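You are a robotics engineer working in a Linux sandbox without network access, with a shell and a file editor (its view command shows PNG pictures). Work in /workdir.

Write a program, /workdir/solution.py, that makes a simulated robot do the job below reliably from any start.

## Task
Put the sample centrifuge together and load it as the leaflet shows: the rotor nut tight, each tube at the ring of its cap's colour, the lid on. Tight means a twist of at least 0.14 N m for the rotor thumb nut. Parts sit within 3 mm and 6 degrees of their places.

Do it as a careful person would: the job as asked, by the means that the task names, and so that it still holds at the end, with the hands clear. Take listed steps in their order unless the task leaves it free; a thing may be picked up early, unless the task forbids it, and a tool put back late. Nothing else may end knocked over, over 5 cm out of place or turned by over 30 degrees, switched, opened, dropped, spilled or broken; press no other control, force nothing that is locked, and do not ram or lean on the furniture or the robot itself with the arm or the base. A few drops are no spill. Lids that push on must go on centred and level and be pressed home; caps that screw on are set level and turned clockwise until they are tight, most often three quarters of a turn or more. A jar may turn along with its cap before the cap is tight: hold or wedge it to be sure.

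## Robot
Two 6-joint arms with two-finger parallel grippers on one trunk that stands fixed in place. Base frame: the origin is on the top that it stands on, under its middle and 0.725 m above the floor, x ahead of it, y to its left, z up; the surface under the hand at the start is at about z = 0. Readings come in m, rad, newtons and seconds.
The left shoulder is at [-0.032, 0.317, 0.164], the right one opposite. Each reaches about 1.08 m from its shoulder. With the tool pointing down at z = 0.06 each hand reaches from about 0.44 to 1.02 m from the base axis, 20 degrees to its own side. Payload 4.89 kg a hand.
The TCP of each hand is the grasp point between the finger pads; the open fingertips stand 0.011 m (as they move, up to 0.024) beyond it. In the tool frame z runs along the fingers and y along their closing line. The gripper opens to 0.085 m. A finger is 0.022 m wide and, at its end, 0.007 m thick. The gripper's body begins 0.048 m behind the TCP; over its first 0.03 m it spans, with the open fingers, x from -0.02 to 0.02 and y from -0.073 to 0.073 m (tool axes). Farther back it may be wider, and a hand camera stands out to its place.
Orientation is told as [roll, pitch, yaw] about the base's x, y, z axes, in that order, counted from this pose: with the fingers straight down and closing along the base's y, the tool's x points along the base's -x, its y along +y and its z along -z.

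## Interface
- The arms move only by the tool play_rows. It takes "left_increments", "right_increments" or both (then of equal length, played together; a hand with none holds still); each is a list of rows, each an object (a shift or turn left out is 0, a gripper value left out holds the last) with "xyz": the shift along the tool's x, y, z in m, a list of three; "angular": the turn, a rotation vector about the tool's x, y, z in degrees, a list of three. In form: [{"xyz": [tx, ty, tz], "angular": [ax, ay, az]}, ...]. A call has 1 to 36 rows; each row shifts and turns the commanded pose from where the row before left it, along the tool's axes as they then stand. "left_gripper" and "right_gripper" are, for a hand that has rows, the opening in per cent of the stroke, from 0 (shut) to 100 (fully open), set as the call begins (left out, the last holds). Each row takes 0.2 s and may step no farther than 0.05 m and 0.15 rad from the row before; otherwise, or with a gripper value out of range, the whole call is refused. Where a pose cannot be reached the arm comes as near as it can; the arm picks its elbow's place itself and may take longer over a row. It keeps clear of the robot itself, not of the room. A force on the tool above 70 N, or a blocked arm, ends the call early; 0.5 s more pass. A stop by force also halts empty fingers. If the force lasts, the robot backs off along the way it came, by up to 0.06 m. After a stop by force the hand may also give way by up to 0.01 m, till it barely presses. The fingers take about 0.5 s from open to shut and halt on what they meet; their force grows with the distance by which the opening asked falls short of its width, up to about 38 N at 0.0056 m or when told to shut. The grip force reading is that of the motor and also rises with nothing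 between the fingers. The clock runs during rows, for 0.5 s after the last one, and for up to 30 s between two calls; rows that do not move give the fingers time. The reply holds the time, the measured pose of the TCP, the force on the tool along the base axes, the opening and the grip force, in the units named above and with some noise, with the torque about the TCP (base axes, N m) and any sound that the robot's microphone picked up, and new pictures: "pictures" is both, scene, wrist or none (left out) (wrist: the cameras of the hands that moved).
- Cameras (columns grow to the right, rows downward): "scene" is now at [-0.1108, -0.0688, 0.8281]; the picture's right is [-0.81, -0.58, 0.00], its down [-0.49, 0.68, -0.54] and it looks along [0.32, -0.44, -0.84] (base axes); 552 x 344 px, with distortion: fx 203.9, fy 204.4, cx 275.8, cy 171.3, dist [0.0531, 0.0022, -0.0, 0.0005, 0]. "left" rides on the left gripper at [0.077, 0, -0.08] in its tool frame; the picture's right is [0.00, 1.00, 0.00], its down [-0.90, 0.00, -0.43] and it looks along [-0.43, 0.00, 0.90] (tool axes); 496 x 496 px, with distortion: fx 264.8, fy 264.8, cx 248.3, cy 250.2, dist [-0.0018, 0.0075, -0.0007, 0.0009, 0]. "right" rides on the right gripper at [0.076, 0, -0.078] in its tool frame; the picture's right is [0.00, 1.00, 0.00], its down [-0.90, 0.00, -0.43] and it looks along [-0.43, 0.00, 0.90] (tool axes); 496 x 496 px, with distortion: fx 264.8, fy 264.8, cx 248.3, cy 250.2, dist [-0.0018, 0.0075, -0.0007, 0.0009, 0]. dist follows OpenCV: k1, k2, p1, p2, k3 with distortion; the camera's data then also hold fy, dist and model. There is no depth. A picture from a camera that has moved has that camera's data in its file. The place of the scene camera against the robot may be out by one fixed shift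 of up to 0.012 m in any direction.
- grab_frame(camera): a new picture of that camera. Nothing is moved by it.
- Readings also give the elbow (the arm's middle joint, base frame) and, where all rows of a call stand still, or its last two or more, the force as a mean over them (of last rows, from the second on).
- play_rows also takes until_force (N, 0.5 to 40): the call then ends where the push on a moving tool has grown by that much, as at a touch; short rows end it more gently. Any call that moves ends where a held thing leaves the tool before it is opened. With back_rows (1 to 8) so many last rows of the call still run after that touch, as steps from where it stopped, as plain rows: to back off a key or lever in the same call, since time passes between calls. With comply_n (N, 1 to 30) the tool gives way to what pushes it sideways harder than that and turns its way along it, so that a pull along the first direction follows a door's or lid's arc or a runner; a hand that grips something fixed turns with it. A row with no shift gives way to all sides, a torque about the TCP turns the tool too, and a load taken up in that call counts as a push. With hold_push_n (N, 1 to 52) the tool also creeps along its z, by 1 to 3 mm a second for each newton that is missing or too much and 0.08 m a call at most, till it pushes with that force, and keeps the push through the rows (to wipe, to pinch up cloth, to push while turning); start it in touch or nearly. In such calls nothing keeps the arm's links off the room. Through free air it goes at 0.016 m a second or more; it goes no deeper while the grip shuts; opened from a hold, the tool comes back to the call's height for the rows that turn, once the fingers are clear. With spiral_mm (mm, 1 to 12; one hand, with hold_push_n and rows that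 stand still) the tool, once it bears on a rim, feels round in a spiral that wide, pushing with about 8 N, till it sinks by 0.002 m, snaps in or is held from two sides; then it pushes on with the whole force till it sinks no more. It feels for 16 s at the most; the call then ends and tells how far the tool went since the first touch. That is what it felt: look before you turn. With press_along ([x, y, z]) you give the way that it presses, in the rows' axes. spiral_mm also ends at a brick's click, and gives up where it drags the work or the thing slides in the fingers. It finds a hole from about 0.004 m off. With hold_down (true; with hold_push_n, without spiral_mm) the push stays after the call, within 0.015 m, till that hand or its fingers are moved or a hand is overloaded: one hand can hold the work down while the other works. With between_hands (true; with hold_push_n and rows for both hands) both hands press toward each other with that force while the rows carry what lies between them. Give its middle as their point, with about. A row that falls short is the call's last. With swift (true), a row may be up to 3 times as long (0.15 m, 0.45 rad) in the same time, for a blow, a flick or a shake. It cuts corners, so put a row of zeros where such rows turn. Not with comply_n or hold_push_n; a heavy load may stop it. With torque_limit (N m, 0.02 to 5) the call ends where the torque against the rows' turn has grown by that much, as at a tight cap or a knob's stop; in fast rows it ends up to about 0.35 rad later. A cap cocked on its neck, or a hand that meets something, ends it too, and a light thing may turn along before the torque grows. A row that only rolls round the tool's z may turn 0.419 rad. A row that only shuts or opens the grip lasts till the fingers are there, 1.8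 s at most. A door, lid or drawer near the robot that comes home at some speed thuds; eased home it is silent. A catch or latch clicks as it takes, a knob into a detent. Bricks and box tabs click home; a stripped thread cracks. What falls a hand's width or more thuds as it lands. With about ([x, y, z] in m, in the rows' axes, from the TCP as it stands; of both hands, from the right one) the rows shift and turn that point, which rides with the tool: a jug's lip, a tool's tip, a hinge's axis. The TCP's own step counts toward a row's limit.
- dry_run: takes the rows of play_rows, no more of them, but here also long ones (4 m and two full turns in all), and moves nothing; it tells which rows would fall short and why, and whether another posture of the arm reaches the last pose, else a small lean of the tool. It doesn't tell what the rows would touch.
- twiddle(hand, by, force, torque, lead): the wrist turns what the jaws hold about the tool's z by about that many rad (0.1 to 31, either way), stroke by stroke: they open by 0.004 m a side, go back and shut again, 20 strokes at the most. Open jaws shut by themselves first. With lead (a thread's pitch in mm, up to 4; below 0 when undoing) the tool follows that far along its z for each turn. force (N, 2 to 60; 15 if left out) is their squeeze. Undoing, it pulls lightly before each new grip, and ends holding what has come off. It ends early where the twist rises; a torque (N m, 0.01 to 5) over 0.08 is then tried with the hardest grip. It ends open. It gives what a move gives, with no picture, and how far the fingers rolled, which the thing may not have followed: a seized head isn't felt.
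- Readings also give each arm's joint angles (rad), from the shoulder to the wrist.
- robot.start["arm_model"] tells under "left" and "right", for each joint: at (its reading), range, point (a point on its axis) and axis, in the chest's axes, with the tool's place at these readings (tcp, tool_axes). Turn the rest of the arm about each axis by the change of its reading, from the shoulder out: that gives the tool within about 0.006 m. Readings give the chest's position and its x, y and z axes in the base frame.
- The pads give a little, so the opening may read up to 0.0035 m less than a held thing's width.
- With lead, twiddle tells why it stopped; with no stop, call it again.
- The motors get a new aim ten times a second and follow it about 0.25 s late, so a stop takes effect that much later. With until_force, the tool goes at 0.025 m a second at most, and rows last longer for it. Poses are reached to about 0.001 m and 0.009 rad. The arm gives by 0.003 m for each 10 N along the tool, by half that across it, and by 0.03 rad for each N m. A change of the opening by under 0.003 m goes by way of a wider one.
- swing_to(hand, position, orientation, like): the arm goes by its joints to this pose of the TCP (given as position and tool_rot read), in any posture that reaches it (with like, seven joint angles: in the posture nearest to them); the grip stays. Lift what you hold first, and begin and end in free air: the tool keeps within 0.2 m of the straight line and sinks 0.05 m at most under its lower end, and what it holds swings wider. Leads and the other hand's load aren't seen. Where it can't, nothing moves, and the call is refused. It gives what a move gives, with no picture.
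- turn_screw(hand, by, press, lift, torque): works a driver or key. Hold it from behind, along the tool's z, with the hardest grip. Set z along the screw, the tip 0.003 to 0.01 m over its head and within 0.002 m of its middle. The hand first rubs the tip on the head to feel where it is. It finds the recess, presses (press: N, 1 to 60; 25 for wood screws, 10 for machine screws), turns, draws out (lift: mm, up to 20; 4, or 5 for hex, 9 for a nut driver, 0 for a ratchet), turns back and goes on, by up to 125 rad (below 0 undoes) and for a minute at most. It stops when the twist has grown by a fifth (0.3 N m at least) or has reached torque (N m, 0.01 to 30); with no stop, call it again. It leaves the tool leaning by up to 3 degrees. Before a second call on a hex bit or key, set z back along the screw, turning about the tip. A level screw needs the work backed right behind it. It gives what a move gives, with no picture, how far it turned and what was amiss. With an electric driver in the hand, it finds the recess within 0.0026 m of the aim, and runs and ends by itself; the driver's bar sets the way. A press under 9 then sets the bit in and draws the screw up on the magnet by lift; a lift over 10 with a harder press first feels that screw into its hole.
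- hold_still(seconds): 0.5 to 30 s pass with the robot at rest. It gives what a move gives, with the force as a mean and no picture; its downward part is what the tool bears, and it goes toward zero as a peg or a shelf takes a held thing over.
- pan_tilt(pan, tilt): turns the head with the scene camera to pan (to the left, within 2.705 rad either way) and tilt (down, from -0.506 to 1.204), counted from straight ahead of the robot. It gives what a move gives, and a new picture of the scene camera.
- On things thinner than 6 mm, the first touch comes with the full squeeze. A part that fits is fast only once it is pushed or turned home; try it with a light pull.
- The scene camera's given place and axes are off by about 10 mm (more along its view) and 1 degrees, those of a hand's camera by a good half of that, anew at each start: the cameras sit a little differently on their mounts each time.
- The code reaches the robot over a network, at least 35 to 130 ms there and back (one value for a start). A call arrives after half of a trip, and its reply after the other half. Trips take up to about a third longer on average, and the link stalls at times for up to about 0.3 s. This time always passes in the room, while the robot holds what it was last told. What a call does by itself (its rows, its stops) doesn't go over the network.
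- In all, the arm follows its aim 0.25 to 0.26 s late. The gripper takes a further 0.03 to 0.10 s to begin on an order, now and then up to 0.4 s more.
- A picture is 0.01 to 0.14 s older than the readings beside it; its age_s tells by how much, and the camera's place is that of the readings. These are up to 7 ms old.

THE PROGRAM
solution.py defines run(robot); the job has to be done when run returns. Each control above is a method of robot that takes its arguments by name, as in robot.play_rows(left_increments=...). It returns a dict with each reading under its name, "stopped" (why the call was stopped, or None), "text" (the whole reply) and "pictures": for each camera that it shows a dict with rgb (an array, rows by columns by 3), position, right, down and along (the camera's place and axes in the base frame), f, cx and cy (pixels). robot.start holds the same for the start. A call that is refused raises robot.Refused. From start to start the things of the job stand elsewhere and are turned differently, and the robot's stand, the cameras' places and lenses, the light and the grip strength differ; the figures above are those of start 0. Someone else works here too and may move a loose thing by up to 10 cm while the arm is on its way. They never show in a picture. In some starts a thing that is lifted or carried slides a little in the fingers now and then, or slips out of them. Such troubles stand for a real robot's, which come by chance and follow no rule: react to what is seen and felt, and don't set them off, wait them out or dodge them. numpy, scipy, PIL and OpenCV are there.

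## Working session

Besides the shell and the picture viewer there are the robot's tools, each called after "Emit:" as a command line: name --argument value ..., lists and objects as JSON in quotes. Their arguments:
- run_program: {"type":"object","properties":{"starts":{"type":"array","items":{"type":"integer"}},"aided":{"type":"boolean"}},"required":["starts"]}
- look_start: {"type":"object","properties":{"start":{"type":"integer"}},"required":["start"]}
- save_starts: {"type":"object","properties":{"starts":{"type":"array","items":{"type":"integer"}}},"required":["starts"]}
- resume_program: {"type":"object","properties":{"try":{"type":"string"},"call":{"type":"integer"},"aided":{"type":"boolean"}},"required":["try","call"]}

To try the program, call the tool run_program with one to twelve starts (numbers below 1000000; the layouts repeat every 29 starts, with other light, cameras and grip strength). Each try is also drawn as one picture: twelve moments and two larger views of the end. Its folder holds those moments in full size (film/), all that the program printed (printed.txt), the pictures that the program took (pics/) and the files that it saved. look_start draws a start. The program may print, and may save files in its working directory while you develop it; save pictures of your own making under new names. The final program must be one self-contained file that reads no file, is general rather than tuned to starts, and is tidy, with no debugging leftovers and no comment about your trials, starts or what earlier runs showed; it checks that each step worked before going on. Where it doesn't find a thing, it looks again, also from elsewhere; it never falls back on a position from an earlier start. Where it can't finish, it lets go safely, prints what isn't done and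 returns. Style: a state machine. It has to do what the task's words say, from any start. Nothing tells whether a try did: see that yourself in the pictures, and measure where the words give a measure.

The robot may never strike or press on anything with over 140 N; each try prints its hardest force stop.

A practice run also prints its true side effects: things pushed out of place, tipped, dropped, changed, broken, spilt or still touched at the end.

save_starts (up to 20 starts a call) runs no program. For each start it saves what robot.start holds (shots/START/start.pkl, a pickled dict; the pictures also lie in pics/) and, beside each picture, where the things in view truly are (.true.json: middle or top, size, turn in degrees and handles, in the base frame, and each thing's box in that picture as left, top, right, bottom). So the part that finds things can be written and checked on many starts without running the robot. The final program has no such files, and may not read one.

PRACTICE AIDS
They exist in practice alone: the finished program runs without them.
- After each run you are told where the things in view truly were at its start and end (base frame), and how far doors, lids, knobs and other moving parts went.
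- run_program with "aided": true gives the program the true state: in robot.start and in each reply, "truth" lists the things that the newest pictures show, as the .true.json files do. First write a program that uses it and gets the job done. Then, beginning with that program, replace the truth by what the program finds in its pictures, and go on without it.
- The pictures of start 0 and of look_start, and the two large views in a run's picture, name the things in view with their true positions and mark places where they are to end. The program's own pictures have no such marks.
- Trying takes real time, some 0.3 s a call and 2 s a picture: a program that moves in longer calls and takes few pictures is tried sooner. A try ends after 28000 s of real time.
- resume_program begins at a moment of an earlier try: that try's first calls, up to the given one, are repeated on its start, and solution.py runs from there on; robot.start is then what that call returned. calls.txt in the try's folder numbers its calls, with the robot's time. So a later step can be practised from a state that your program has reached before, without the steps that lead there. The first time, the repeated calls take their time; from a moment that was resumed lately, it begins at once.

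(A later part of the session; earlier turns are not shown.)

```bash
cd /workdir; cat src/d_room.py
```

```text
# ---------------------------------------------------------------- the room and the moves through it

class Trouble(Exception):
    """A step did not work out."""


class NoWay(Trouble):
    """A move was not begun, as no safe way was found for it."""


class Room:
    """What the arms must keep clear of."""
    POLE = np.vstack([chain((0, 0, 0), (0, 0, 0.18), 0.05, 5), chain((0, 0, 0.2), (-0.05, 0, 0.9), 0.035, 14)])
    LEAFLETS = 0.263    # how far from the wall the foot of a leaning leaflet may be

    def __init__(self):
        self.wall = -0.5            # y of the wall at the bench's right end; till it is seen, close by the arm
        self.back = 0.65            # x of the wall behind the bench, likewise; leaflets lean on it
        self.clutter = 0.16         # what is not mapped stays below this
        self.base = None
        self.things = []
        self.nooks = []             # points known to lie in front of the leaflets
        self.holes = []             # the rack's holes that tubes were taken from

    def add(self, thing):
        self.things.append(thing)
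        if thing.sure:
            self.nooks.append(max((x + radius + 0.015, y) for x, y, radius, _ in thing.cylinders()))

    def vacant(self, xy, but=None):
        """Whether no mapped thing is at this point."""
        return all(apart(xy, thing.xy) > 0.8 * thing.kind.radius for thing in self.things if thing is not but)

    def remove(self, thing):
        if thing in self.things:
            self.things.remove(thing)

    def wall_gap(self, balls):
        x, y, z, radius = balls.T
        foot = np.full(len(balls), self.back - self.LEAFLETS)
        for nook in self.nooks:
            if nook[0] > self.back - self.LEAFLETS:
                foot = np.where(np.abs(y - nook[1]) < 0.11, np.maximum(foot, nook[0]), foot)
        leaflets = np.maximum((foot - x) * 0.81 + z * 0.59, z - 0.27)
        return float((np.minimum(np.minimum(y - self.wall, self.back - 0.008 - x), leaflets) - radius).min())

    def thing_gap(self, balls, skip=()):
        things = [thing for thing in (self.base, *self.things) if thing and thing not in skip]
        if not things or not len(balls):
            return 1.0
        x, y, radius, top = np.array([row for thing in things for row in thing.cylinders()]).T
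        side = np.hypot(balls[:, :1] - x, balls[:, 1:2] - y) - radius
        above = balls[:, 2:3] - top
        gaps = np.where((side > 0) & (above > 0), np.hypot(side, above), np.maximum(side, above))
        return float((gaps - balls[:, 3:]).min())


def shortest_path(start, goal, stations, leg):
    """A* search from start to goal by way of the stations; leg gives the poses between two, or None."""
    def distance(a, b):
        return np.linalg.norm(a.p - b.p) + 0.03 * abs(wrap(a.yaw - b.yaw)) + 0.03

    nodes, paths, queue = [start, goal, *stations], {}, [(0.0, 0.0, 0, 0)]
    for _ in range(600):
        while queue and queue[0][2] in paths:
            heapq.heappop(queue)
        if not queue:
            break
        _, cost, index, parent = heapq.heappop(queue)
        poses = leg(nodes[parent], nodes[index]) if index else []
        if poses is None:
            continue
        paths[index] = paths.get(parent, []) + poses
        if index == 1:
            return paths[index]
        for other, node in enumerate(nodes):
            if other not in paths:
                total = cost + distance(nodes[index], node)
                heapq.heappush(queue, (total + 1.5 * distance(node, goal), total, other, index))
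    return None


class Rig:
    """The robot with its newest readings, its commanded poses and safe moves."""
    SAFE = 0.008        # the least gap that a planned pose may leave

    def __init__(self, robot, room):
        self.robot, self.room = robot, room
        self.readings = dict(robot.start)
        self.arms = {hand: Arm(hand, robot.start["arm_model"][hand]) for hand in HANDS}
        self.aim = {hand: self.frame(hand) for hand in HANDS}
        self.lenses = {hand: camera_of(robot.start["pictures"][hand]).within(self.frame(hand)) for hand in HANDS}
        self.mounts = {hand: np.zeros(6) for hand in HANDS}
        self.loads = {hand: NO_BALLS for hand in HANDS}
        self.rests = {hand: self.rest_poses(self.arms[hand]) for hand in HANDS}
        self.stops = {hand: min(0.24, self.housing_angle(hand) - 0.02) for hand in HANDS}
        self.knocks = 0

    @staticmethod
    def other(hand):
        return HANDS[hand == "left"]

    @staticmethod
    def rest_poses(arm):
        """Poses high over the bench, to wait in or to pass through, each with its balls."""
        rests = []
        for angle, radius, z in itertools.product(np.radians(np.arange(-150, 151, 15)),
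                                                  (0.3, 0.42, 0.55), (0.36, 0.5, 0.62)):
            pose = Pose(point(arm.foot + radius * heading(angle), z), angle)
            body = arm.body(pose)
            if body and pose.p[0] > (-0.2 if abs(pose.p[1]) > 0.25 else 0.0):
                rests.append((pose, body.balls))
        return rests

    # readings

    def frame(self, hand):
        turn = Rotation.from_euler("xyz", self.readings[f"{hand}_tool_rot"]).as_matrix()
        return Place(np.array(self.readings[f"{hand}_position"], float), turn @ Pose(UP).axes)

    def pose(self, hand):
        _, pitch, yaw = self.readings[f"{hand}_tool_rot"]
        return Pose(np.array(self.readings[f"{hand}_position"], float), yaw, pitch)

    def width(self, hand):
        return self.readings[f"{hand}_width"]

    def force(self, hand):
        return np.array(self.readings[f"{hand}_force"], float)

    def housing_angle(self, hand):
        """How far the shoulder housing points from straight ahead toward the other arm."""
        return math.pi / 2 + self.arms[hand].side * self.readings[f"{hand}_joint angles"][0]

    def balls(self, hand):
        """The balls of an arm as it stands, with its load."""
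        arm, pose = self.arms[hand], self.pose(hand)
        body = arm.body(pose, self.width(hand))
        return np.vstack([arm.column, body.balls if body else placed(arm.HAND, pose),
                          placed(self.loads[hand], pose)])

    def view_of(self, hand, reply):
        """A hand's picture. Its camera's place is reckoned from the tool's, which reads more exactly."""
        tool = self.frame(hand)
        return View(reply["pictures"][hand], self.lenses[hand].carried_by(tool), self.mounts[hand], tool,
                    self.width(hand), hand, self.screens(hand, self.pose(hand)))

    def screens(self, hand, pose):
        """Balls for those parts of the robot that may hide the bench from a hand in this pose."""
        arm = self.arms[hand]
        body = arm.body(pose)
        return np.vstack([arm.column, self.balls(self.other(hand)), Room.POLE, *([body.shoulder] if body else [])])

    # plain moves

    def call(self, control, hand, /, **arguments):
        """Run a control; after a stop the commanded pose is the measured one."""
        reply = getattr(self.robot, control)(**arguments)
        self.readings.update(reply)
        if "out of reach" in reply["text"]:
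            reply["stopped"] = reply["stopped"] or "out of reach"
        if reply["stopped"] or control != "play_rows" or {"hold_push_n", "comply_n"} & set(arguments):
            self.aim[hand] = self.frame(hand)
        return reply

    def rows(self, hand, poses):
        """A row for the step to each pose, each with the place that it leads to."""
        places = [self.aim[hand], *(pose.frame for pose in poses)]
        steps = [place.within(before) for before, place in zip(places, places[1:])]
        rows = [{"xyz": step.origin.tolist(), "angular": Rotation.from_matrix(step.axes).as_rotvec(True).tolist()}
                for step in steps]
        return list(zip(rows, places[1:]))

    def reaches(self, hand, poses):
        """Whether the controller finds all of these poses within reach, and clear of the robot itself."""
        rows = [row for row, _ in self.rows(hand, poses[::-math.ceil(len(poses) / 36)][::-1])]
        try:
            return "would fall short" not in self.robot.dry_run(**{f"{hand}_increments": rows})["text"]
        except self.robot.Refused:
            return True

    def play(self, hand, poses, opening=None, rest=0, **options):
        """Play one row to each pose, then rest for some rows. Returns the last reply."""
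        steps = self.rows(hand, poses)
        steps += [({}, steps[-1][1] if steps else self.aim[hand])] * rest
        if opening is not None:
            options[f"{hand}_gripper"] = float(np.clip(100 * opening / STROKE, 0, 100))
        pictures = options.pop("pictures", "none")
        while True:
            batch, steps = steps[:36], steps[36:]
            self.aim[hand] = batch[-1][1]
            options[f"{hand}_increments"] = [row for row, _ in batch]
            reply = self.call("play_rows", hand, pictures="none" if steps else pictures, **options)
            if reply["stopped"] or not steps:
                return reply

    def line(self, hand, goal, step=0.03):
        """Poses along the straight line from the commanded pose to the goal."""
        position, axes = self.aim[hand]
        yaw = math.atan2(-axes[0, 1], axes[1, 1])
        start = np.array([*position, yaw, math.atan2(axes[2, 0], -axes[2, 2])])
        end = np.array([*goal.p, yaw + wrap(goal.yaw - yaw), goal.pitch])
        count = math.ceil(max(np.linalg.norm(goal.p - position) / step, np.linalg.norm((end - start)[3:]) / 0.1, 1))
        return [Pose(row[:3], *row[3:]) for row in np.linspace(start, end, count + 1)[1:]]

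    def slide(self, hand, goal, step=0.03, **options):
        return self.play(hand, self.line(hand, goal, step), **options)

    def settle(self, hand, goal, spot=(0, 0, 0)):
        """Come down to the goal in stages, each making up for what a spot of the tool frame missed sideways.

        Returns how far the aim has to be shifted for that.
        """
        offset = np.zeros(3)
        for height in (0.012, 0.008, 0.004, 0.0):
            reply = self.slide(hand, goal.shifted(offset + height * UP), 0.005, until_force=6, rest=1)
            miss = (goal.p + goal.axes @ spot - self.frame(hand).at(spot)) * (1, 1, 0)
            if reply["stopped"] or np.linalg.norm(miss) < 0.0004:
                break
            offset += np.clip(0.8 * miss, -0.003, 0.003)
        return offset

    def look(self, hand, opening=None):
        """A picture of the hand's camera, with the arm at rest."""
        return self.view_of(hand, self.play(hand, [], opening, rest=2, pictures="wrist"))

    def unfold(self, hand):
        """Swing an arm that reaches over backward into the usual posture: first upright, then round to the front."""
        arm = self.arms[hand]
        turn, lean, _, bend, _, _, roll = self.readings[f"{hand}_joint angles"]
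        if arm.reach(lean, bend)[0] > 0 and abs(turn) < 2:
            return
        for share in (1.0, 0.5, 0.0):
            pose, joints = arm.tucked(share * turn, share * roll)
            self.check_arrival(hand, pose, self.call("swing_to", hand, hand=hand, position=pose.p.tolist(),
                                                     orientation=[0.0, 0.0, pose.yaw], like=joints))

    def check_arrival(self, hand, goal, reply):
        """Raise Trouble if a move through free air did not reach its goal."""
        miss, stop = np.linalg.norm(self.pose(hand).p - goal.p), reply["stopped"] or ""
        self.knocks += "blocked" in stop or "force" in stop
        if miss > 0.006:
            self.aim[hand] = self.frame(hand)
        if stop or miss > 0.012:
            raise Trouble(f"the {hand} arm did not arrive: {stop or 'it fell short'}")

    # planned moves

    def housing_gap(self, hand, body):
        """How far the shoulder housing, which hangs as low as the bowl's lip, stays short of the centrifuge.

        The arm is stiff so near its foot: a millimetre there counts as ten at the hand.
        """
        arm = self.arms[hand]
        if self.stops:
            return wrap(arm.side * bearing(body.aside) - math.pi / 2) + math.pi / 2 - self.stops[hand]
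        offset = self.room.base.place.origin - arm.foot
        along, across = offset @ body.aside, arm.side * np.cross(offset, body.aside)[2]
        if along < 0 or np.linalg.norm(offset) > 0.279:
            return 1.0
        return 10 * (math.hypot(max(along - 0.194, 0), max(across - 0.018, 0)) - 0.0838) if across > 0 else -1.0

    def gap(self, hand, pose, opening=STROKE, load=None, skip=(), low=False, others=None):
        """The smallest gap that this pose leaves.

        The fingers and the load may touch the things in skip; with low, they may near the bench.
        """
        arm, room = self.arms[hand], self.room
        body = arm.body(pose, opening)
        if body is None:
            return -1.0
        load = placed(self.loads[hand] if load is None else load, pose)
        ends, middle = np.vstack([body.fingers, load]), np.vstack([body.links, body.hand])
        balls = np.vstack([body.shoulder, middle, ends])
        high = middle if low else np.vstack([middle, ends])
        if others is None:
            others = self.arms[self.other(hand)].column
        return min(room.wall_gap(balls[:len(balls) - low * len(load)]), room.thing_gap(middle),
                   room.thing_gap(body.shoulder, [room.base]), room.thing_gap(ends, skip) + 0.008 * low,
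                   float((high[:, 2] - high[:, 3]).min()) - room.clutter + 0.015, self.housing_gap(hand, body),
                   *(each.guard_gap(np.vstack([body.hand, body.fingers])) for each in self.arms.values()),
                   arm.self_gap(body, load) - 0.008, ball_gap(balls, np.vstack([others, Room.POLE])) - 0.008)

    def route(self, hand, goal, opening, others):
        """Poses to the goal that leave a safe gap, or near a tight end a gap that grows from there on."""
        arm, start = self.arms[hand], self.pose(hand)
        ends = [(end, self.gap(hand, end, opening, others=others)) for end in (start, goal)]

        def clear(pose, least):
            near = [gap - 0.003 + 0.15 * np.linalg.norm(pose.p - end.p) for end, gap in ends]
            return self.gap(hand, pose, opening, others=others) >= max(min(least, *near), -0.9)

        def leg(first, last, least):
            poses = arm.sweep(first, last, 0.04 if least > self.SAFE else 0.02)
            return poses if all(clear(pose, least) for pose in poses) else None

        if min(gap for _, gap in ends) < -0.9:
            return None
        tops = [[end.at_height(max(end.p[2], z)) for end in (start, goal)] for z in (0.2, 0.25, 0.3, 0.36, 0.44)]
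        for least in (0.03, 0.02, self.SAFE):
            for stops in [[], *tops]:
                legs = [leg(*pair, least) for pair in zip([start, *stops], [*stops, goal])]
                if all(legs):
                    return sum(legs, [])
            if least < 0.03:
                chance = np.random.default_rng(0)
                stations = [Pose(end.p + chance.normal(0.07 * UP, 0.07), end.yaw + chance.normal(0, 0.6),
                                 end.pitch * chance.random()) for end in (start, goal) for _ in range(40)]
                stations += [*sum(tops, []), *(pose for pose, _ in self.rests[hand])]
                path = shortest_path(start, goal, [pose for pose in stations if clear(pose, least)],
                                     functools.partial(leg, least=least))
                if path:
                    return path
        return None

    def rests_clear_of(self, hand, balls):
        """Rest poses of a hand that are clear of the room and of these balls: the roomy and near ones first."""
        here = self.pose(hand).p
        rests = [(max(0.045 - ball_gap(own, balls), 0), np.linalg.norm(pose.p - here), pose)
                 for pose, own in self.rests[hand] if self.room.wall_gap(own) > 0.02]
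        for lacking, _, pose in sorted(rests, key=lambda rest: rest[:2]):
            if lacking < 0.03 and self.gap(hand, pose) > 0.02:
                yield pose

    def can_make_way(self, hand, poses, opening):
        """Whether the other arm has a rest pose that leaves room for these poses."""
        other = self.other(hand)
        return (apart(poses[0].p, self.arms[other].foot) > 0.36
                or next(self.rests_clear_of(other, self.swept(hand, poses, opening)), None) is not None)

    def swept(self, hand, poses, opening=STROKE):
        bodies = [self.arms[hand].body(pose, opening) for pose in poses]
        return np.vstack([self.arms[hand].column] + [body.balls for body in bodies if body]
                         + [placed(self.loads[hand], pose) for pose in poses])

    def make_way(self, hand, poses, opening=STROKE):
        """Move the other arm, if it is in the way of these poses. Returns whether they are free."""
        other, needed = self.other(hand), self.swept(hand, poses, opening)
        if ball_gap(self.balls(other)[len(self.arms[other].column):], needed) > 0.035:
            return True
        return self.retire(other, self.rests_clear_of(other, np.vstack([needed, self.balls(hand)])))

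    def retire(self, hand, rests):
        """Go to the first of these poses that can be reached as the other arm stands. Returns whether one could."""
        for pose in itertools.islice(rests, 8):
            path = self.route(hand, pose, self.width(hand), self.balls(self.other(hand)))
            if path and self.reaches(hand, path):
                self.follow(hand, path)
                return True
        return False

    def follow(self, hand, path, opening=None, **options):
        reply = self.play(hand, self.line(hand, path[0], 0.045) + path[1:], opening, **options)
        self.check_arrival(hand, path[-1], reply)
        return reply

    def travel(self, hand, goal, opening=None, then=(), **options):
        """Go to a pose through free air; the other arm first makes way, also for the poses that follow."""
        other = self.other(hand)
        width = self.width(hand) if opening is None else max(opening, self.width(hand))
        path = self.route(hand, goal, width, self.arms[other].column)
        if path is None:
            raise NoWay(f"no way for the {hand} arm")
        if not self.make_way(hand, [*path[::2], goal, *then], width):
            self.step_aside(hand, [goal, *then], width)
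            path = self.route(hand, goal, width, self.balls(other))
            if path is None:
                raise NoWay(f"the {other} arm is in the way")
        if not self.reaches(hand, [*path, *then]):
            raise NoWay(f"the {hand} arm would fall short")
        return self.follow(hand, path, opening, **options)

    def step_aside(self, hand, poses, opening):
        """Draw this arm back so that the other one can get out of the way of these poses."""
        if self.make_way(hand, poses, opening):
            return
        homes = [pose for pose in self.rests_clear_of(hand, self.balls(self.other(hand))) if pose.p[0] > 0.25]
        self.retire(hand, sorted(homes, key=lambda pose: self.arms[hand].side * pose.p[1]))
        if not self.make_way(hand, poses, opening):
            raise NoWay(f"the {self.other(hand)} arm cannot make way")

    def look_from(self, hand, pose, opening=None, then=()):
        reply = self.travel(hand, pose, opening, then, rest=2, pictures="wrist")
        return self.view_of(hand, reply)
```

```bash
cd /workdir; cat src/f_scout.py
```

```text
# ---------------------------------------------------------------- searching the bench

LENS_AXIS = np.array([-0.43, 0.0, 0.9026])
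LENS_DOWN = np.array([-0.9026, 0.0, -0.43])


def aimed_at(target, distance, yaw, pitch, aside=0.0):
    """The tool pose whose camera has the target in the middle of its picture, or aside of it and a little higher."""
    pose = Pose(np.asarray(target, float), yaw, pitch)
    ray = LENS_AXIS + (0, aside, 0) - 0.6 * abs(aside) * LENS_DOWN
    return pose.shifted(-pose.axes @ (LENS + distance * ray / np.linalg.norm(ray)))


def eye_of(pose):
    return pose.p + pose.axes @ LENS


class Scout:
    """Looks for parts, each time from the camera pose that shows most of what is still unknown."""
    XS, YS = np.arange(-0.06, 0.66, 0.003), np.arange(-1.2, 0.75, 0.003)

    def __init__(self, rig):
        self.rig, self.room = rig, rig.room
        self.hands = list(HANDS)        # those whose cameras can be trusted
        self.views = []
        start = rig.robot.start
        self.first_views = [rig.view_of(hand, start) for hand in HANDS]
        self.overview = View(start["pictures"]["scene"], camera_of(start["pictures"]["scene"]))
        self.bare = np.zeros((len(self.XS), len(self.YS)), np.float32)
        self.unnoted = []
        self.cells = grid(np.arange(0.0, 0.61, 0.02), np.arange(-1.2, 0.73, 0.02), 0.02).reshape(-1, 3)
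        self.posts = []                 # viewpoints: hand, pose and how well each cell shows
        self.taken = Counter()          # how often each has served
        for hand, x, y, yaw in itertools.product(HANDS, (0.12, 0.22, 0.32, 0.42), np.arange(-1.0, 0.65, 0.1),
                                                 np.radians(np.arange(-180, 180, 45))):
            pose = Pose(np.array([x, y, 0.29]), yaw, 0.25)
            if rig.arms[hand].body(pose):
                self.posts.append((hand, pose, self.sight(pose, self.cells)))

    @staticmethod
    def sight(pose, points):
        """How well each point shows from this pose, from 0 to 1, if nothing is in between."""
        local = (points - pose.p) @ pose.axes - LENS
        depth = np.maximum(local @ LENS_AXIS, 1e-3)
        across, down = np.abs(local[:, 1]) / depth, local @ LENS_DOWN / depth
        framed = (across < 0.82) & (down > -0.82) & ((down < 0.08) | (down < 0.5) & (across < 0.24))
        return (framed * np.clip((0.58 - np.linalg.norm(local, axis=1)) / 0.2, 0, 0.8)).astype(np.float32)

    def map_walls(self):
        """Put the walls where the pictures so far show them. The head's picture is good to a few centimetres only."""
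        room, views = self.room, [view for view in self.first_views + self.views if view.hand in self.hands]
        rightward = grid(np.arange(-0.04, 0.58, 0.008), np.arange(-0.3, -1.5, -0.004), 0.0)
        rough = wall_foot([self.overview], rightward, 1)
        room.wall = wall_foot(views, rightward, 1) or (rough + 0.04 if rough else room.wall)
        forward = grid(np.arange(0.4, 1.2, 0.004), room.wall + np.arange(0.06, 1.46, 0.008), 0.0).swapaxes(0, 1)
        room.back = wall_foot([self.overview, *views], forward, 0) or room.back

    def interest(self, xy, radius):
        """Weights of the bench's cells: 1 round this point, and less farther off."""
        distance = np.linalg.norm(self.cells[:, :2] - xy, axis=1)
        return np.where(distance < radius, 1.0, 0.2 * (radius / np.maximum(distance, radius)) ** 2)

    def next_view(self, unseen, doubts, views):
        """Take the most telling picture and lower the weights in unseen by what it showed.

        A doubtful thing counts where the pose shows it from another side than the views did.
        A viewpoint that has served before counts for less.
        """
        rig, room = self.rig, self.room
        unseen[self.cells[:, 1] < room.wall + 0.02] = 0
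        tops = np.array([thing.place.at(thing.kind.height * UP) for thing in doubts]).reshape(-1, 3)
        eyes = [np.array([view.eye for view in views if view.shows(top[None])]).reshape(-1, 3) for top in tops]
        tall = [(*thing.xy, 0.05, 0.09) for thing in (room.base, *room.things) if thing and thing.kind.radius > 0.08]

        def gain(post, screens=None):
            _, pose, sight = self.posts[post]
            eye, shown = eye_of(pose), self.sight(pose, tops)
            if screens is not None:
                sight = sight * ~hidden(eye, self.cells, np.vstack([screens, *tall]))
                shown = shown * ~hidden(eye, tops, screens)
            fresh = [not (np.linalg.norm(earlier - eye, axis=1) < 0.13).any() for earlier in eyes]
            return float(sight @ unseen + 40 * shown @ fresh) * 0.7 ** self.taken[post], sight

        choices = []
        for post in sorted(range(len(self.posts)), key=lambda post: -gain(post)[0]):
            hand, pose, _ = self.posts[post]
            if len(choices) < 40 and hand in self.hands and rig.gap(hand, pose) > 0.025:
                choices.append((*gain(post, rig.screens(hand, pose)), post))
        for _, sight, post in sorted(choices, key=lambda choice: -choice[0])[:8]:
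            hand, pose, _ = self.posts[post]
            self.taken[post] += 1
            try:
                view = rig.look_from(hand, pose, STROKE)
            except NoWay:
                continue
            unseen *= 1 - sight
            return self.note(view)
        raise Trouble("no viewpoint can be reached")

    def search(self, wanted, unseen, limit, views=(), credit=lambda thing: 1, finders=(find,)):
        """Take up to limit pictures, till the wanted number of each kind is sure. Returns the best finds.

        credit tells what share of its score a find keeps.
        """
        def sighting(view, kind):
            return view, [thing for finder in finders for thing in finder(view, kind)]

        def best(kind):
            things = [replace(thing, score=thing.score * credit(thing)) for thing in fuse(sightings[kind], kind)]
            return sorted((thing for thing in things if thing.score > 0), key=lambda thing: -thing.score)[:wanted[kind]]

        views = [view for view in views if view.hand in self.hands]
        sightings = {kind: [sighting(view, kind) for view in views] for kind in wanted}
        for taken in itertools.count():
            found = [thing for kind in wanted for thing in best(kind)]
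            doubts = [thing for thing in found if not thing.sure]
            if taken == limit or len(found) - len(doubts) == sum(wanted.values()):
                return found
            views.append(self.next_view(unseen, doubts, views))
            for kind in wanted:
                sightings[kind].append(sighting(views[-1], kind))

    def poses_round(self, hand, target, framings, pitches):
        """For each framing (least distance, aside) a pose that shows the target, from sides as unlike as may be."""
        rig, arm, chosen = self.rig, self.rig.arms[hand], []
        rim = target + circle(0.07, 0.0, 6)
        posts = np.vstack([Room.POLE, *(each.column for each in rig.arms.values())])

        def novelty(yaw, pitch):
            return min((math.hypot(wrap(yaw - other.yaw), 2 * (pitch - other.pitch)) for other in chosen), default=1)

        for least, aside in framings:
            choices = []
            for yaw, pitch in itertools.product(np.radians(np.arange(-180, 180, 20)), pitches):
                for farther in (0.0, 0.03, 0.06, 0.1, 0.14):
                    pose = aimed_at(target, least + farther, yaw, pitch, aside)
                    if rig.gap(hand, pose) > 0.022 and not hidden(
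                            eye_of(pose), rim, np.vstack([arm.body(pose).shoulder, posts])).any():
                        choices.append((novelty(yaw, pitch) * (1 - 4 * farther), pose))
                        break
            chosen += [max(choices, key=lambda choice: choice[0])[1]] if choices else []
        return sorted(chosen, key=lambda pose: arm.body(pose).roll)

    def views_round(self, hand, target, framings, pitches):
        views = []
        for pose in self.poses_round(hand, target, framings, pitches):
            try:
                views.append(self.note(self.rig.look_from(hand, pose, STROKE)))
            except NoWay:
                continue
        return views

    def calibrate(self, hand, rotor):
        """Find how the hand's camera sits on its mount, from pictures of the rotor. Returns whether it worked."""
        framings = ((0.2, 0.0), (0.2, 0.0), (0.24, 0.45), (0.24, -0.45), (0.4, 0.4), (0.4, -0.4))
        views = self.views_round(hand, rotor.at(0.008 * UP), framings, (0.55, 0.2, -0.2))
        mount = mount_from(views, rotor)
        if mount is None:
            return False
        self.rig.mounts[hand] = mount
        for view in self.first_views + self.views:
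            if view.hand == hand:
                view.remount(mount)
        return True

    def views_over(self, hand, target, afresh):
        """Pictures of something on the centrifuge: from where the hand is, or afresh from other sides."""
        views = self.views_round(hand, target, [(0.17, 0.0)] * 2, (0.3, 0.0)) if afresh else []
        return views or [self.rig.look(hand, STROKE)]

    def close_views(self, target, distance, pitches):
        """Pictures of a point from two sides, by the hand that is best placed for it."""
        for hand in sorted(self.hands, key=lambda hand: abs(apart(self.rig.arms[hand].foot, target) - 0.55)):
            views = self.views_round(hand, target, [(distance, 0.0)] * 2, pitches)
            if views:
                return views
        raise NoWay("no viewpoint can be reached")

    def spindle(self):
        """The centrifuge's place, its x along the tang, from pictures taken straight over it."""
        guess = self.room.base.place
        views = self.close_views(guess.at(0.11 * UP), 0.19, (0.445,))
        middle = fit(views, BASE, guess, (0.003, 0.003, 0.001, 0, 0, 0), reaches=(7, 4, 2.5)).place.origin
        fits = [fit(views, BASE, Place.upright(middle, middle[2], yaw), (0.001, 0.001, 0.001, 0, 0, 0.1))
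                for yaw in np.radians(np.arange(0, 180, 6))]
        best = max(fits, key=lambda each: each.match)
        if best.match < 0.5:
            raise Trouble("the spindle is not where it seemed to be")
        return best.place

    def confirm(self, thing):
        """The place of a doubtful thing, if close pictures from two sides agree on it."""
        views = self.close_views(thing.place.at(thing.kind.hold * UP), 0.18, (0.445, 0.2, 0.0))
        fits = sorted((remeasured(view, thing) for view in views), key=lambda each: -each.match)
        agreed = apart(fits[0].place.origin, fits[-1].place.origin) < 0.003
        return fits[0].place if agreed and fits[0].match > 0.55 and fits[-1].match > 0.42 else None

    def spot(self, view, thing):
        """Where a close picture shows this thing: at its mapped place, or else at one near it that is not mapped."""
        finds = [each for each in (find_lying if thing.lying else find)(view, thing.kind, thing.xy, 0.13)
                 if each.colour == thing.colour and self.room.vacant(each.xy, thing)]
        near = [each for each in finds if apart(each.xy, thing.xy) < 0.012]
        seen = max((remeasured(view, each) for each in (thing, *near[:1])), key=lambda each: each.match)
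        if seen.match > (0.42 if near else 0.5):
            return seen.place
        moved = (remeasured(view, each) for each in finds if each.score > 0.45)
        return next((seen.place for seen in moved if seen.match > 0.55), None)

    def in_sight(self, eye, spots, screens=NO_BALLS, but=None):
        """How well a part at each spot shows: not at all behind the centrifuge, in part behind other things."""
        base = self.room.base
        solid = [(*base.xy, 0.06, 0.1), *((*corner, 0.035) for corner in base.place.at(circle(0.095, 0.025, 4)))]
        others = [balls_of(thing.kind, thing.place) for thing in self.room.things if thing is not but]
        return ~hidden(eye, spots, np.array(solid)) * (1 - 0.4 * hidden(eye, spots, np.vstack([screens, *others])))

    def odds(self, view, spots):
        """How likely a fallen part shows at each spot: most where the bench was bare and nothing is in between."""
        bare = (self.clearance(spots[:, None] + circle(0.01, 0.0, 8)) > 0).mean(axis=1)
        return np.minimum(0.8 + 0.4 * bare, 1) * self.in_sight(view.eye, spots, view.screens)

    def note(self, view):
        self.views.append(view)
        self.unnoted.append(view)
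        return view

    def clearance(self, points):
        """How far round each point the bench is bare, in the picture that shows most of it so.

        The bench is what is plain and grey, and all of a piece over a wide area.
        """
        while self.unnoted:
            view, cells = self.unnoted.pop(), grid(self.XS, self.YS, 0.0)
            if view.hand in self.hands:
                rgb, seen = view.colours(cells)
                plain = seen & (view.roughness(cells) < 0.09) & (chroma(rgb)[1] < 0.3) & (rgb.mean(-1) > 0.25)
                plain &= np.linalg.norm(cells - view.eye, axis=2) < 0.6
                free = 0.003 * distance_transform_edt(np.pad(plain, 1))[1:-1, 1:-1]
                pieces, _ = label(free > 0.005)
                bench = (np.bincount(pieces.ravel()) > 0.012 / 0.003 ** 2)[pieces] & (pieces > 0)
                self.bare = np.maximum(self.bare, free * maximum_filter(bench, 3))
        rows, columns = (np.searchsorted(axis[:-1], points[..., i]) for i, axis in enumerate((self.XS, self.YS)))
        return self.bare[rows, columns]
```

```bash
cd /workdir; cat src/g_plan.py
```

```text
# ---------------------------------------------------------------- planning grips

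YAWS = np.radians(np.arange(-180, 180, 15))
SLACK = 0.02            # how much wider than the part the fingers open
CARRY_Z = 0.19          # z of a carried part's underside over the centrifuge
RAKE = 0.04             # how far the fingers travel when they roll a lying part
STEEP = 1.22            # the largest pitch at which a hand can stand a part down


class Plan(NamedTuple):
    """How to take a part. One that is not direct is set down and taken anew; with a stroke it is only raked free."""
    cost: float
    hand: str
    thing: Thing
    pose: Pose
    direct: bool
    stroke: np.ndarray = None


def girth(thing, yaw):
    """A part's width between the fingers; a lying one can also be taken by its two ends."""
    endwise = thing.lying and abs(heading(yaw) @ thing.place.axes[:, 2]) < 0.5
    return thing.kind.height if endwise else thing.kind.width


def opening_for(thing, yaw):
    return girth(thing, yaw) + (SLACK / 2 if thing.lying else SLACK)


def can_stand_up(thing, pose):
    """Whether a hand that takes the part in this pose can turn it upright over the bench."""
    return -pose.axes[:, 2] @ thing.place.axes[:, 2] > math.cos(STEEP)


def grip_pose(thing, yaw, pitch):
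    """The tool pose with the pads round the part's grip and their corners clear of what is under it.

    A lying part that the hand could not stand up is taken by its middle.
    """
    kind = thing.kind
    across, _, along = Pose(UP, yaw, pitch).axes.T
    hold = kind.hold if can_stand_up(thing, Pose(UP, yaw, pitch)) else kind.height / 2
    tip = thing.place.at(hold * UP) + kind.bite * along
    lean = abs(across[2])
    too_low = max(0.0, max(thing.place.origin[2] + kind.floor, 0.0) + 0.002 - (tip[2] - PAD * lean))
    aside = min(0.007, too_low / lean) if lean > 0.1 else 0.0
    tip += math.copysign(aside, pitch) * across + (too_low - aside * lean) / along[2] * along
    return Pose(tip - TIP * along, yaw, pitch)


def grip_poses(thing, yaw, pitch):
    """The proper grip, and makeshifts for a part that is up against something; each with its cost.

    A steep grip on a flat part may stop short, and a lying part that is only moved may be taken off its middle.
    """
    kind, pose = thing.kind, grip_pose(thing, yaw, pitch)
    yield 0.0, pose
    if kind in (WASHER, NUT) and abs(pitch) > 0.7:
        for short in (0.004, 0.008, 0.011):
            yield 600 * short, pose.shifted(math.copysign(short, pitch) * heading(yaw))
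    if thing.lying and not can_stand_up(thing, pose):
        off = kind.height / 3 if girth(thing, yaw) == kind.width else 0.005
        for side in (-1, 1):
            yield 2.0, pose.shifted(side * off * heading(yaw))


def rake_pose(thing, share, away, lean, side):
    """Shut fingers leaning this way with their ends on a lying part, hardly reaching over to its other side.

    share tells how far along the part they are; with side 1 the camera faces the same way, with -1 the other.
    """
    radius = thing.kind.flanks[0][0]
    pose = Pose(UP, bearing(-side * away), -side * lean)
    outward, _, along = pose.axes.T
    overlap = min((radius * (1 + math.sin(lean)) - 0.002) / math.cos(lean), 2 * PAD)
    touch = thing.place.at(share * thing.kind.height * UP) - radius * along
    return pose._replace(p=touch + side * (PAD - overlap) * outward - TIP * along)


def fingertips(pose):
    """The point midway between the fingertips."""
    return pose.p + TIP * pose.axes[:, 2]


def fingertip_z(pose):
    """Height of the lowest corner of the fingers."""
    return fingertips(pose)[2] - PAD * abs(math.sin(pose.pitch))


def backed_off(pose, by=0.07):
    """The pose from which the hand looks at a part before it goes in: straight down, or if steep along its fingers."""
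    return pose.shifted(by * (UP if abs(pose.pitch) < 0.55 else -pose.axes[:, 2]))


def lifted(pose, thing):
    return pose.shifted(0.115 * UP) if thing.kind is TUBE and not thing.lying else backed_off(pose)


def held_as(thing, pose):
    """The part's place in the frame of a tool that has shut on it."""
    place = thing.place
    if thing.kind is not ROTOR and not thing.lying:
        place = Place.upright(thing.xy, place.origin[2], pose.yaw)
    held = place.within(pose.frame)
    return held._replace(origin=held.origin - (0, held.at(thing.kind.height / 2 * UP)[1], 0))


def upright_pitch(held):
    """The tool's pitch at which the held part is upright."""
    x, y, z = held.axes[:, 2]
    return math.atan2(x, -z) if abs(y) < 0.5 else math.pi / 2


def steepest(kind):
    """The largest pitch at which a hand can fit a part."""
    return STEEP if kind.lies else 0.5


def put_pose(held, origin, yaw, lean=0.0):
    """The tool pose that has the held part at this point, upright or leaning."""
    pitch = upright_pitch(held)
    pose = Pose(origin, yaw, pitch - math.copysign(lean, pitch))
    return pose.shifted(-pose.axes @ held.origin)


def resting(kind, held):
    """How a held part can be set down: the z of its origin, and its lean."""
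    low, high = (-0.5, 0.5) if kind is TUBE else (-0.85, STEEP)
    return kind.lies if kind.lies and not low < upright_pitch(held) < high else (kind.stands, 0.0)


def seat_yaws(kind, held, seat):
    """Tool yaws for a seat, the best first: the slot on the tang, or the fingers along the circle of rings."""
    if kind is ROTOR:
        return seat.yaw - bearing(put_pose(held, UP, 0.0).axes @ held.axes[:, 0]) + np.array([0, math.pi])
    if kind in (BUCKET, TUBE):
        return seat.yaw + np.add.outer((0, math.pi), (0, -0.35, 0.35)).ravel()
    return YAWS


class Planner:
    """Chooses the hand and the poses for taking a part and for putting it down."""
    PITCHES = ((0.0,), (0.17, -0.17, 0.35, -0.35), (0.09, 0.26, -0.26, 0.44, -0.44, 0.52, -0.52),
               (0.6, -0.6, 0.68, -0.68, 0.76, -0.76, 0.85, 0.95))

    def __init__(self, scout):
        self.scout, self.rig, self.room = scout, scout.rig, scout.room
        self.failures = []          # the grips (hand, pose) that did not work
        self.hemmed_in = None       # the thing beside which the fingers last found no room

    def strain(self, hand, pose, gap):
        """The cost of a pose that leaves this gap."""
        arm = self.rig.arms[hand]
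        body = arm.body(pose)
        low = body.hand[body.hand[:, 2] - body.hand[:, 3] < 0.052]
        over_clutter = ramp(self.scout.clearance(low[:, :2]).min(initial=1.0), 0.025, 0.0)
        return (2 * ramp(gap, 0.03, 0.0) + 15 * ramp(gap, Rig.SAFE, 0.0) + 0.1 * abs(body.roll) + 4 * over_clutter
                + (5 if pose.pitch > 0 else 7) * abs(pose.pitch) + ramp(arm.azimuth(pose)[1], 0.65, 0.9))

    def doubt(self, hand, pose):
        """The cost of a grip for being like those that failed, or for having its fingers in the same places."""
        cost = 0.0
        for side, failed in self.failures:
            off, turn = apart(fingertips(pose), fingertips(failed)), pose.yaw - failed.yaw
            unlike = math.hypot(wrap(turn), 2 * (pose.pitch - failed.pitch), 15 * off)
            if side == hand and off < 0.04:
                cost += 1 + 5 * ramp(unlike, 0.6, 0.0) + 15 * (unlike < 0.1)
            if off < 0.012 and abs(wrap(turn, math.pi)) < 0.1:
                cost += 4
        return cost

    def blindness(self, thing, pose):
        """The cost of a pose from above which other things hide a lying part."""
        if not thing.lying:
            return 0.0
        spots = balls_of(thing.kind, thing.place)[:, :3]
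        return 15 * (1 - self.scout.in_sight(eye_of(backed_off(pose)), spots, but=thing).mean())

    def grip_cost(self, hand, thing, pose):
        """The cost of taking a thing in this pose, or None if that cannot be done.

        The hand goes in by touch, so for a standing part it may at worst use up the margins of its model.
        """
        rig, opening, up = self.rig, opening_for(thing, pose.yaw), lifted(pose, thing)
        gap, least = rig.gap(hand, pose, opening, NO_BALLS, [thing], low=True), 0.0 if thing.lying else -0.005
        if gap <= least or opening >= STROKE:
            return None
        above = rig.gap(hand, up, opening, balls_of(thing.kind, held_as(thing, pose)), [thing], low=True)
        gap = min(gap, above, rig.gap(hand, backed_off(pose, 0.03), opening, NO_BALLS, [thing], low=True))
        if above <= 0 or gap <= least or not rig.can_make_way(hand, [pose, up], opening):
            return None
        cramped = rig.gap(hand, pose.shifted(CARRY_Z * UP), thing.kind.width, NO_BALLS) < Rig.SAFE
        pads = fingertips(pose) + np.outer((1, -1), (opening / 2 + 0.004) * pose.axes[:, 1])
        cluttered = ramp(self.scout.clearance(pads).min(), 0.012, 0.0) if pads[0, 2] < 0.03 else 0.0
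        return (self.strain(hand, pose, gap) + (2 + 8 * thing.lying) * cluttered + 1.5 * cramped
                + (gap < 0) * (15 - 2000 * gap) + self.doubt(hand, pose) + self.blindness(thing, pose))

    def grips(self, hand, thing, pitches):
        """Feasible grip poses, each with its cost. Their yaws count from a lying part's axis or the nearest foot."""
        foot = min((arm.foot for arm in self.rig.arms.values()), key=lambda foot: apart(foot, thing.xy))
        yaws = bearing(thing.place.axes[:, 2]) + YAWS[::6] if thing.lying else bearing(thing.xy - foot[:2]) + YAWS
        for pitch, yaw in itertools.product(pitches, wrap(yaws)):
            for extra, pose in grip_poses(thing, yaw, pitch):
                cost = self.grip_cost(hand, thing, pose)
                if cost is not None:
                    yield cost + extra, pose

    def puts(self, hand, kind, held, origin, yaws, height, lean=0.0):
        """Feasible poses that put a held part at a point, coming down from this height, each with its cost."""
        load = balls_of(kind, held)
        for yaw in yaws:
            pose = put_pose(held, origin, yaw, lean)
            seated = [self.room.base] if origin[2] > 0.03 else []
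            gap = self.rig.gap(hand, pose, kind.width + SLACK, load, seated, low=True)
            if gap > 0:
                over = pose.shifted((height - origin[2]) * UP)
                gap = min(gap, *(self.rig.gap(hand, each, kind.width + SLACK, load, seated, low=True)
                                 for each in ([over] if seated else [over, backed_off(pose)])))
            if gap > 0:
                yield self.strain(hand, pose, gap), pose

    def fits(self, hand, kind, held, seat):
        """Feasible poses that put a held part on its seat, each with its cost."""
        if abs(upright_pitch(held)) < steepest(kind):
            for cost, pose in self.puts(hand, kind, held, seat.origin, seat_yaws(kind, held, seat), CARRY_Z):
                yield cost + (kind in (BUCKET, TUBE)) * 0.4 * abs(wrap(pose.yaw - seat.yaw)), pose

    def plans(self, thing, seat, pitches):
        """For each hand its cheapest grip that also serves at the seat, and its cheapest one with set-downs."""
        kind = thing.kind
        for hand in self.scout.hands:
            grips = sorted(self.grips(hand, thing, pitches), key=lambda grip: grip[0])
            hopeless = set()
            for cost, pose in grips:
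                held = held_as(thing, pose)
                pitch = round(upright_pitch(held), 2)
                if abs(pitch) < steepest(kind) - 0.1 and pitch not in hopeless:
                    fits = [each for each, _ in self.fits(hand, kind, held, seat)]
                    if fits:
                        yield Plan(cost + min(fits), hand, thing, pose, True)
                        break
                    if kind is not ROTOR:
                        hopeless.add(pitch)
            if grips and (thing.lying or kind is not TUBE):
                yield min((Plan(cost + (16 if resting(kind, held_as(thing, pose))[1] else 7), hand, thing, pose, False)
                           for cost, pose in grips), key=lambda plan: plan.cost)

    def rakes(self, thing):
        """Plans to roll a lying part toward bare bench, for when the fingers have no room beside it."""
        for away in (thing.place.axes[:, 1], -thing.place.axes[:, 1]):
            rolled = balls_of(thing.kind, thing.place) + (*RAKE * away, 0)
            spare = min(self.scout.clearance(rolled).mean() - thing.kind.radius, self.room.thing_gap(rolled, [thing]))
            toll = 22 * (thing is not self.hemmed_in) + 15 * ramp(spare, 0.03, 0.0)
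            for hand, share, lean, side in itertools.product(self.scout.hands, (0.42, 0.2, 0.65), (0.2, 0.4), (1, -1)):
                pose = rake_pose(thing, share, away, lean, side)
                stroke = RAKE * (away - math.tan(lean / 2) * UP)
                poses = [pose, pose.shifted(stroke), backed_off(pose)]
                gap = min(self.rig.gap(hand, each, 0.0, NO_BALLS, [thing], low=True) for each in poses)
                if gap > 0 and spare > -0.005 and self.rig.can_make_way(hand, poses, 0.0):
                    cost = toll + 5 * abs(share - 0.42) - side + self.doubt(hand, pose) + self.strain(hand, pose, gap)
                    yield Plan(cost + self.blindness(thing, pose), hand, thing, pose, False, stroke)

    def best(self, things, seat):
        """The cheapest plan for one of these things, or None; the hand leans only as far as it has to."""
        plans = []
        for pitches, enough in zip(self.PITCHES, (4, 7, 10, 0)):
            plans += [plan for thing in things for plan in self.plans(thing, seat, pitches)]
            if any(plan.cost < enough for plan in plans):
                break
        plans += [plan for thing in things if thing.lying for plan in self.rakes(thing)]
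        return min(plans, key=lambda plan: plan.cost, default=None)

    def bare_spots(self, near, seat, size):
        """Points of bare bench with this much room, the roomy ones on the way to the seat first."""
        spots = self.scout.cells * (1, 1, 0)
        spare = self.scout.clearance(spots) - size
        costs = (np.linalg.norm(spots - near, axis=1) + np.linalg.norm(spots - seat.origin, axis=1)
                 - 10 * np.minimum(spare, 0.04))
        chosen = []
        for index in np.argsort(costs):
            if spare[index] > 0.012 and all(apart(spots[index], other) > 0.03 for other in chosen):
                chosen.append(spots[index])
        return chosen

    def set_downs(self, hand, kind, held, seat):
        """Poses that put a held part where it can be taken better: on bare bench, an upright tube in the rack."""
        room, (z, lean) = self.room, resting(kind, held)
        racked = kind is TUBE and not lean
        spots = (list(filter(room.vacant, room.holes[::-1])) if racked
                 else self.bare_spots(self.rig.pose(hand).p, seat, kind.radius))
        for spot in spots:
            puts = sorted(self.puts(hand, kind, held, point(spot, z), YAWS[::2], 0.08, lean), key=lambda put: put[0])
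            for cost, pose in puts[:None if lean else 1]:
                thing = Thing(kind, held.carried_by(pose.frame), 1.0)
                balls = balls_of(kind, thing.place)
                if racked or (cost < 5 + 7 * abs(pose.pitch) and room.thing_gap(balls) > 0.02
                              and (self.scout.clearance(balls) - balls[:, 3]).min() > 0.008
                              and any(plan.cost < (14 if lean else 4)
                                      for plan in self.plans(thing, seat, (-0.44, 0.85) if lean else (0.0,)))):
                    yield pose
```

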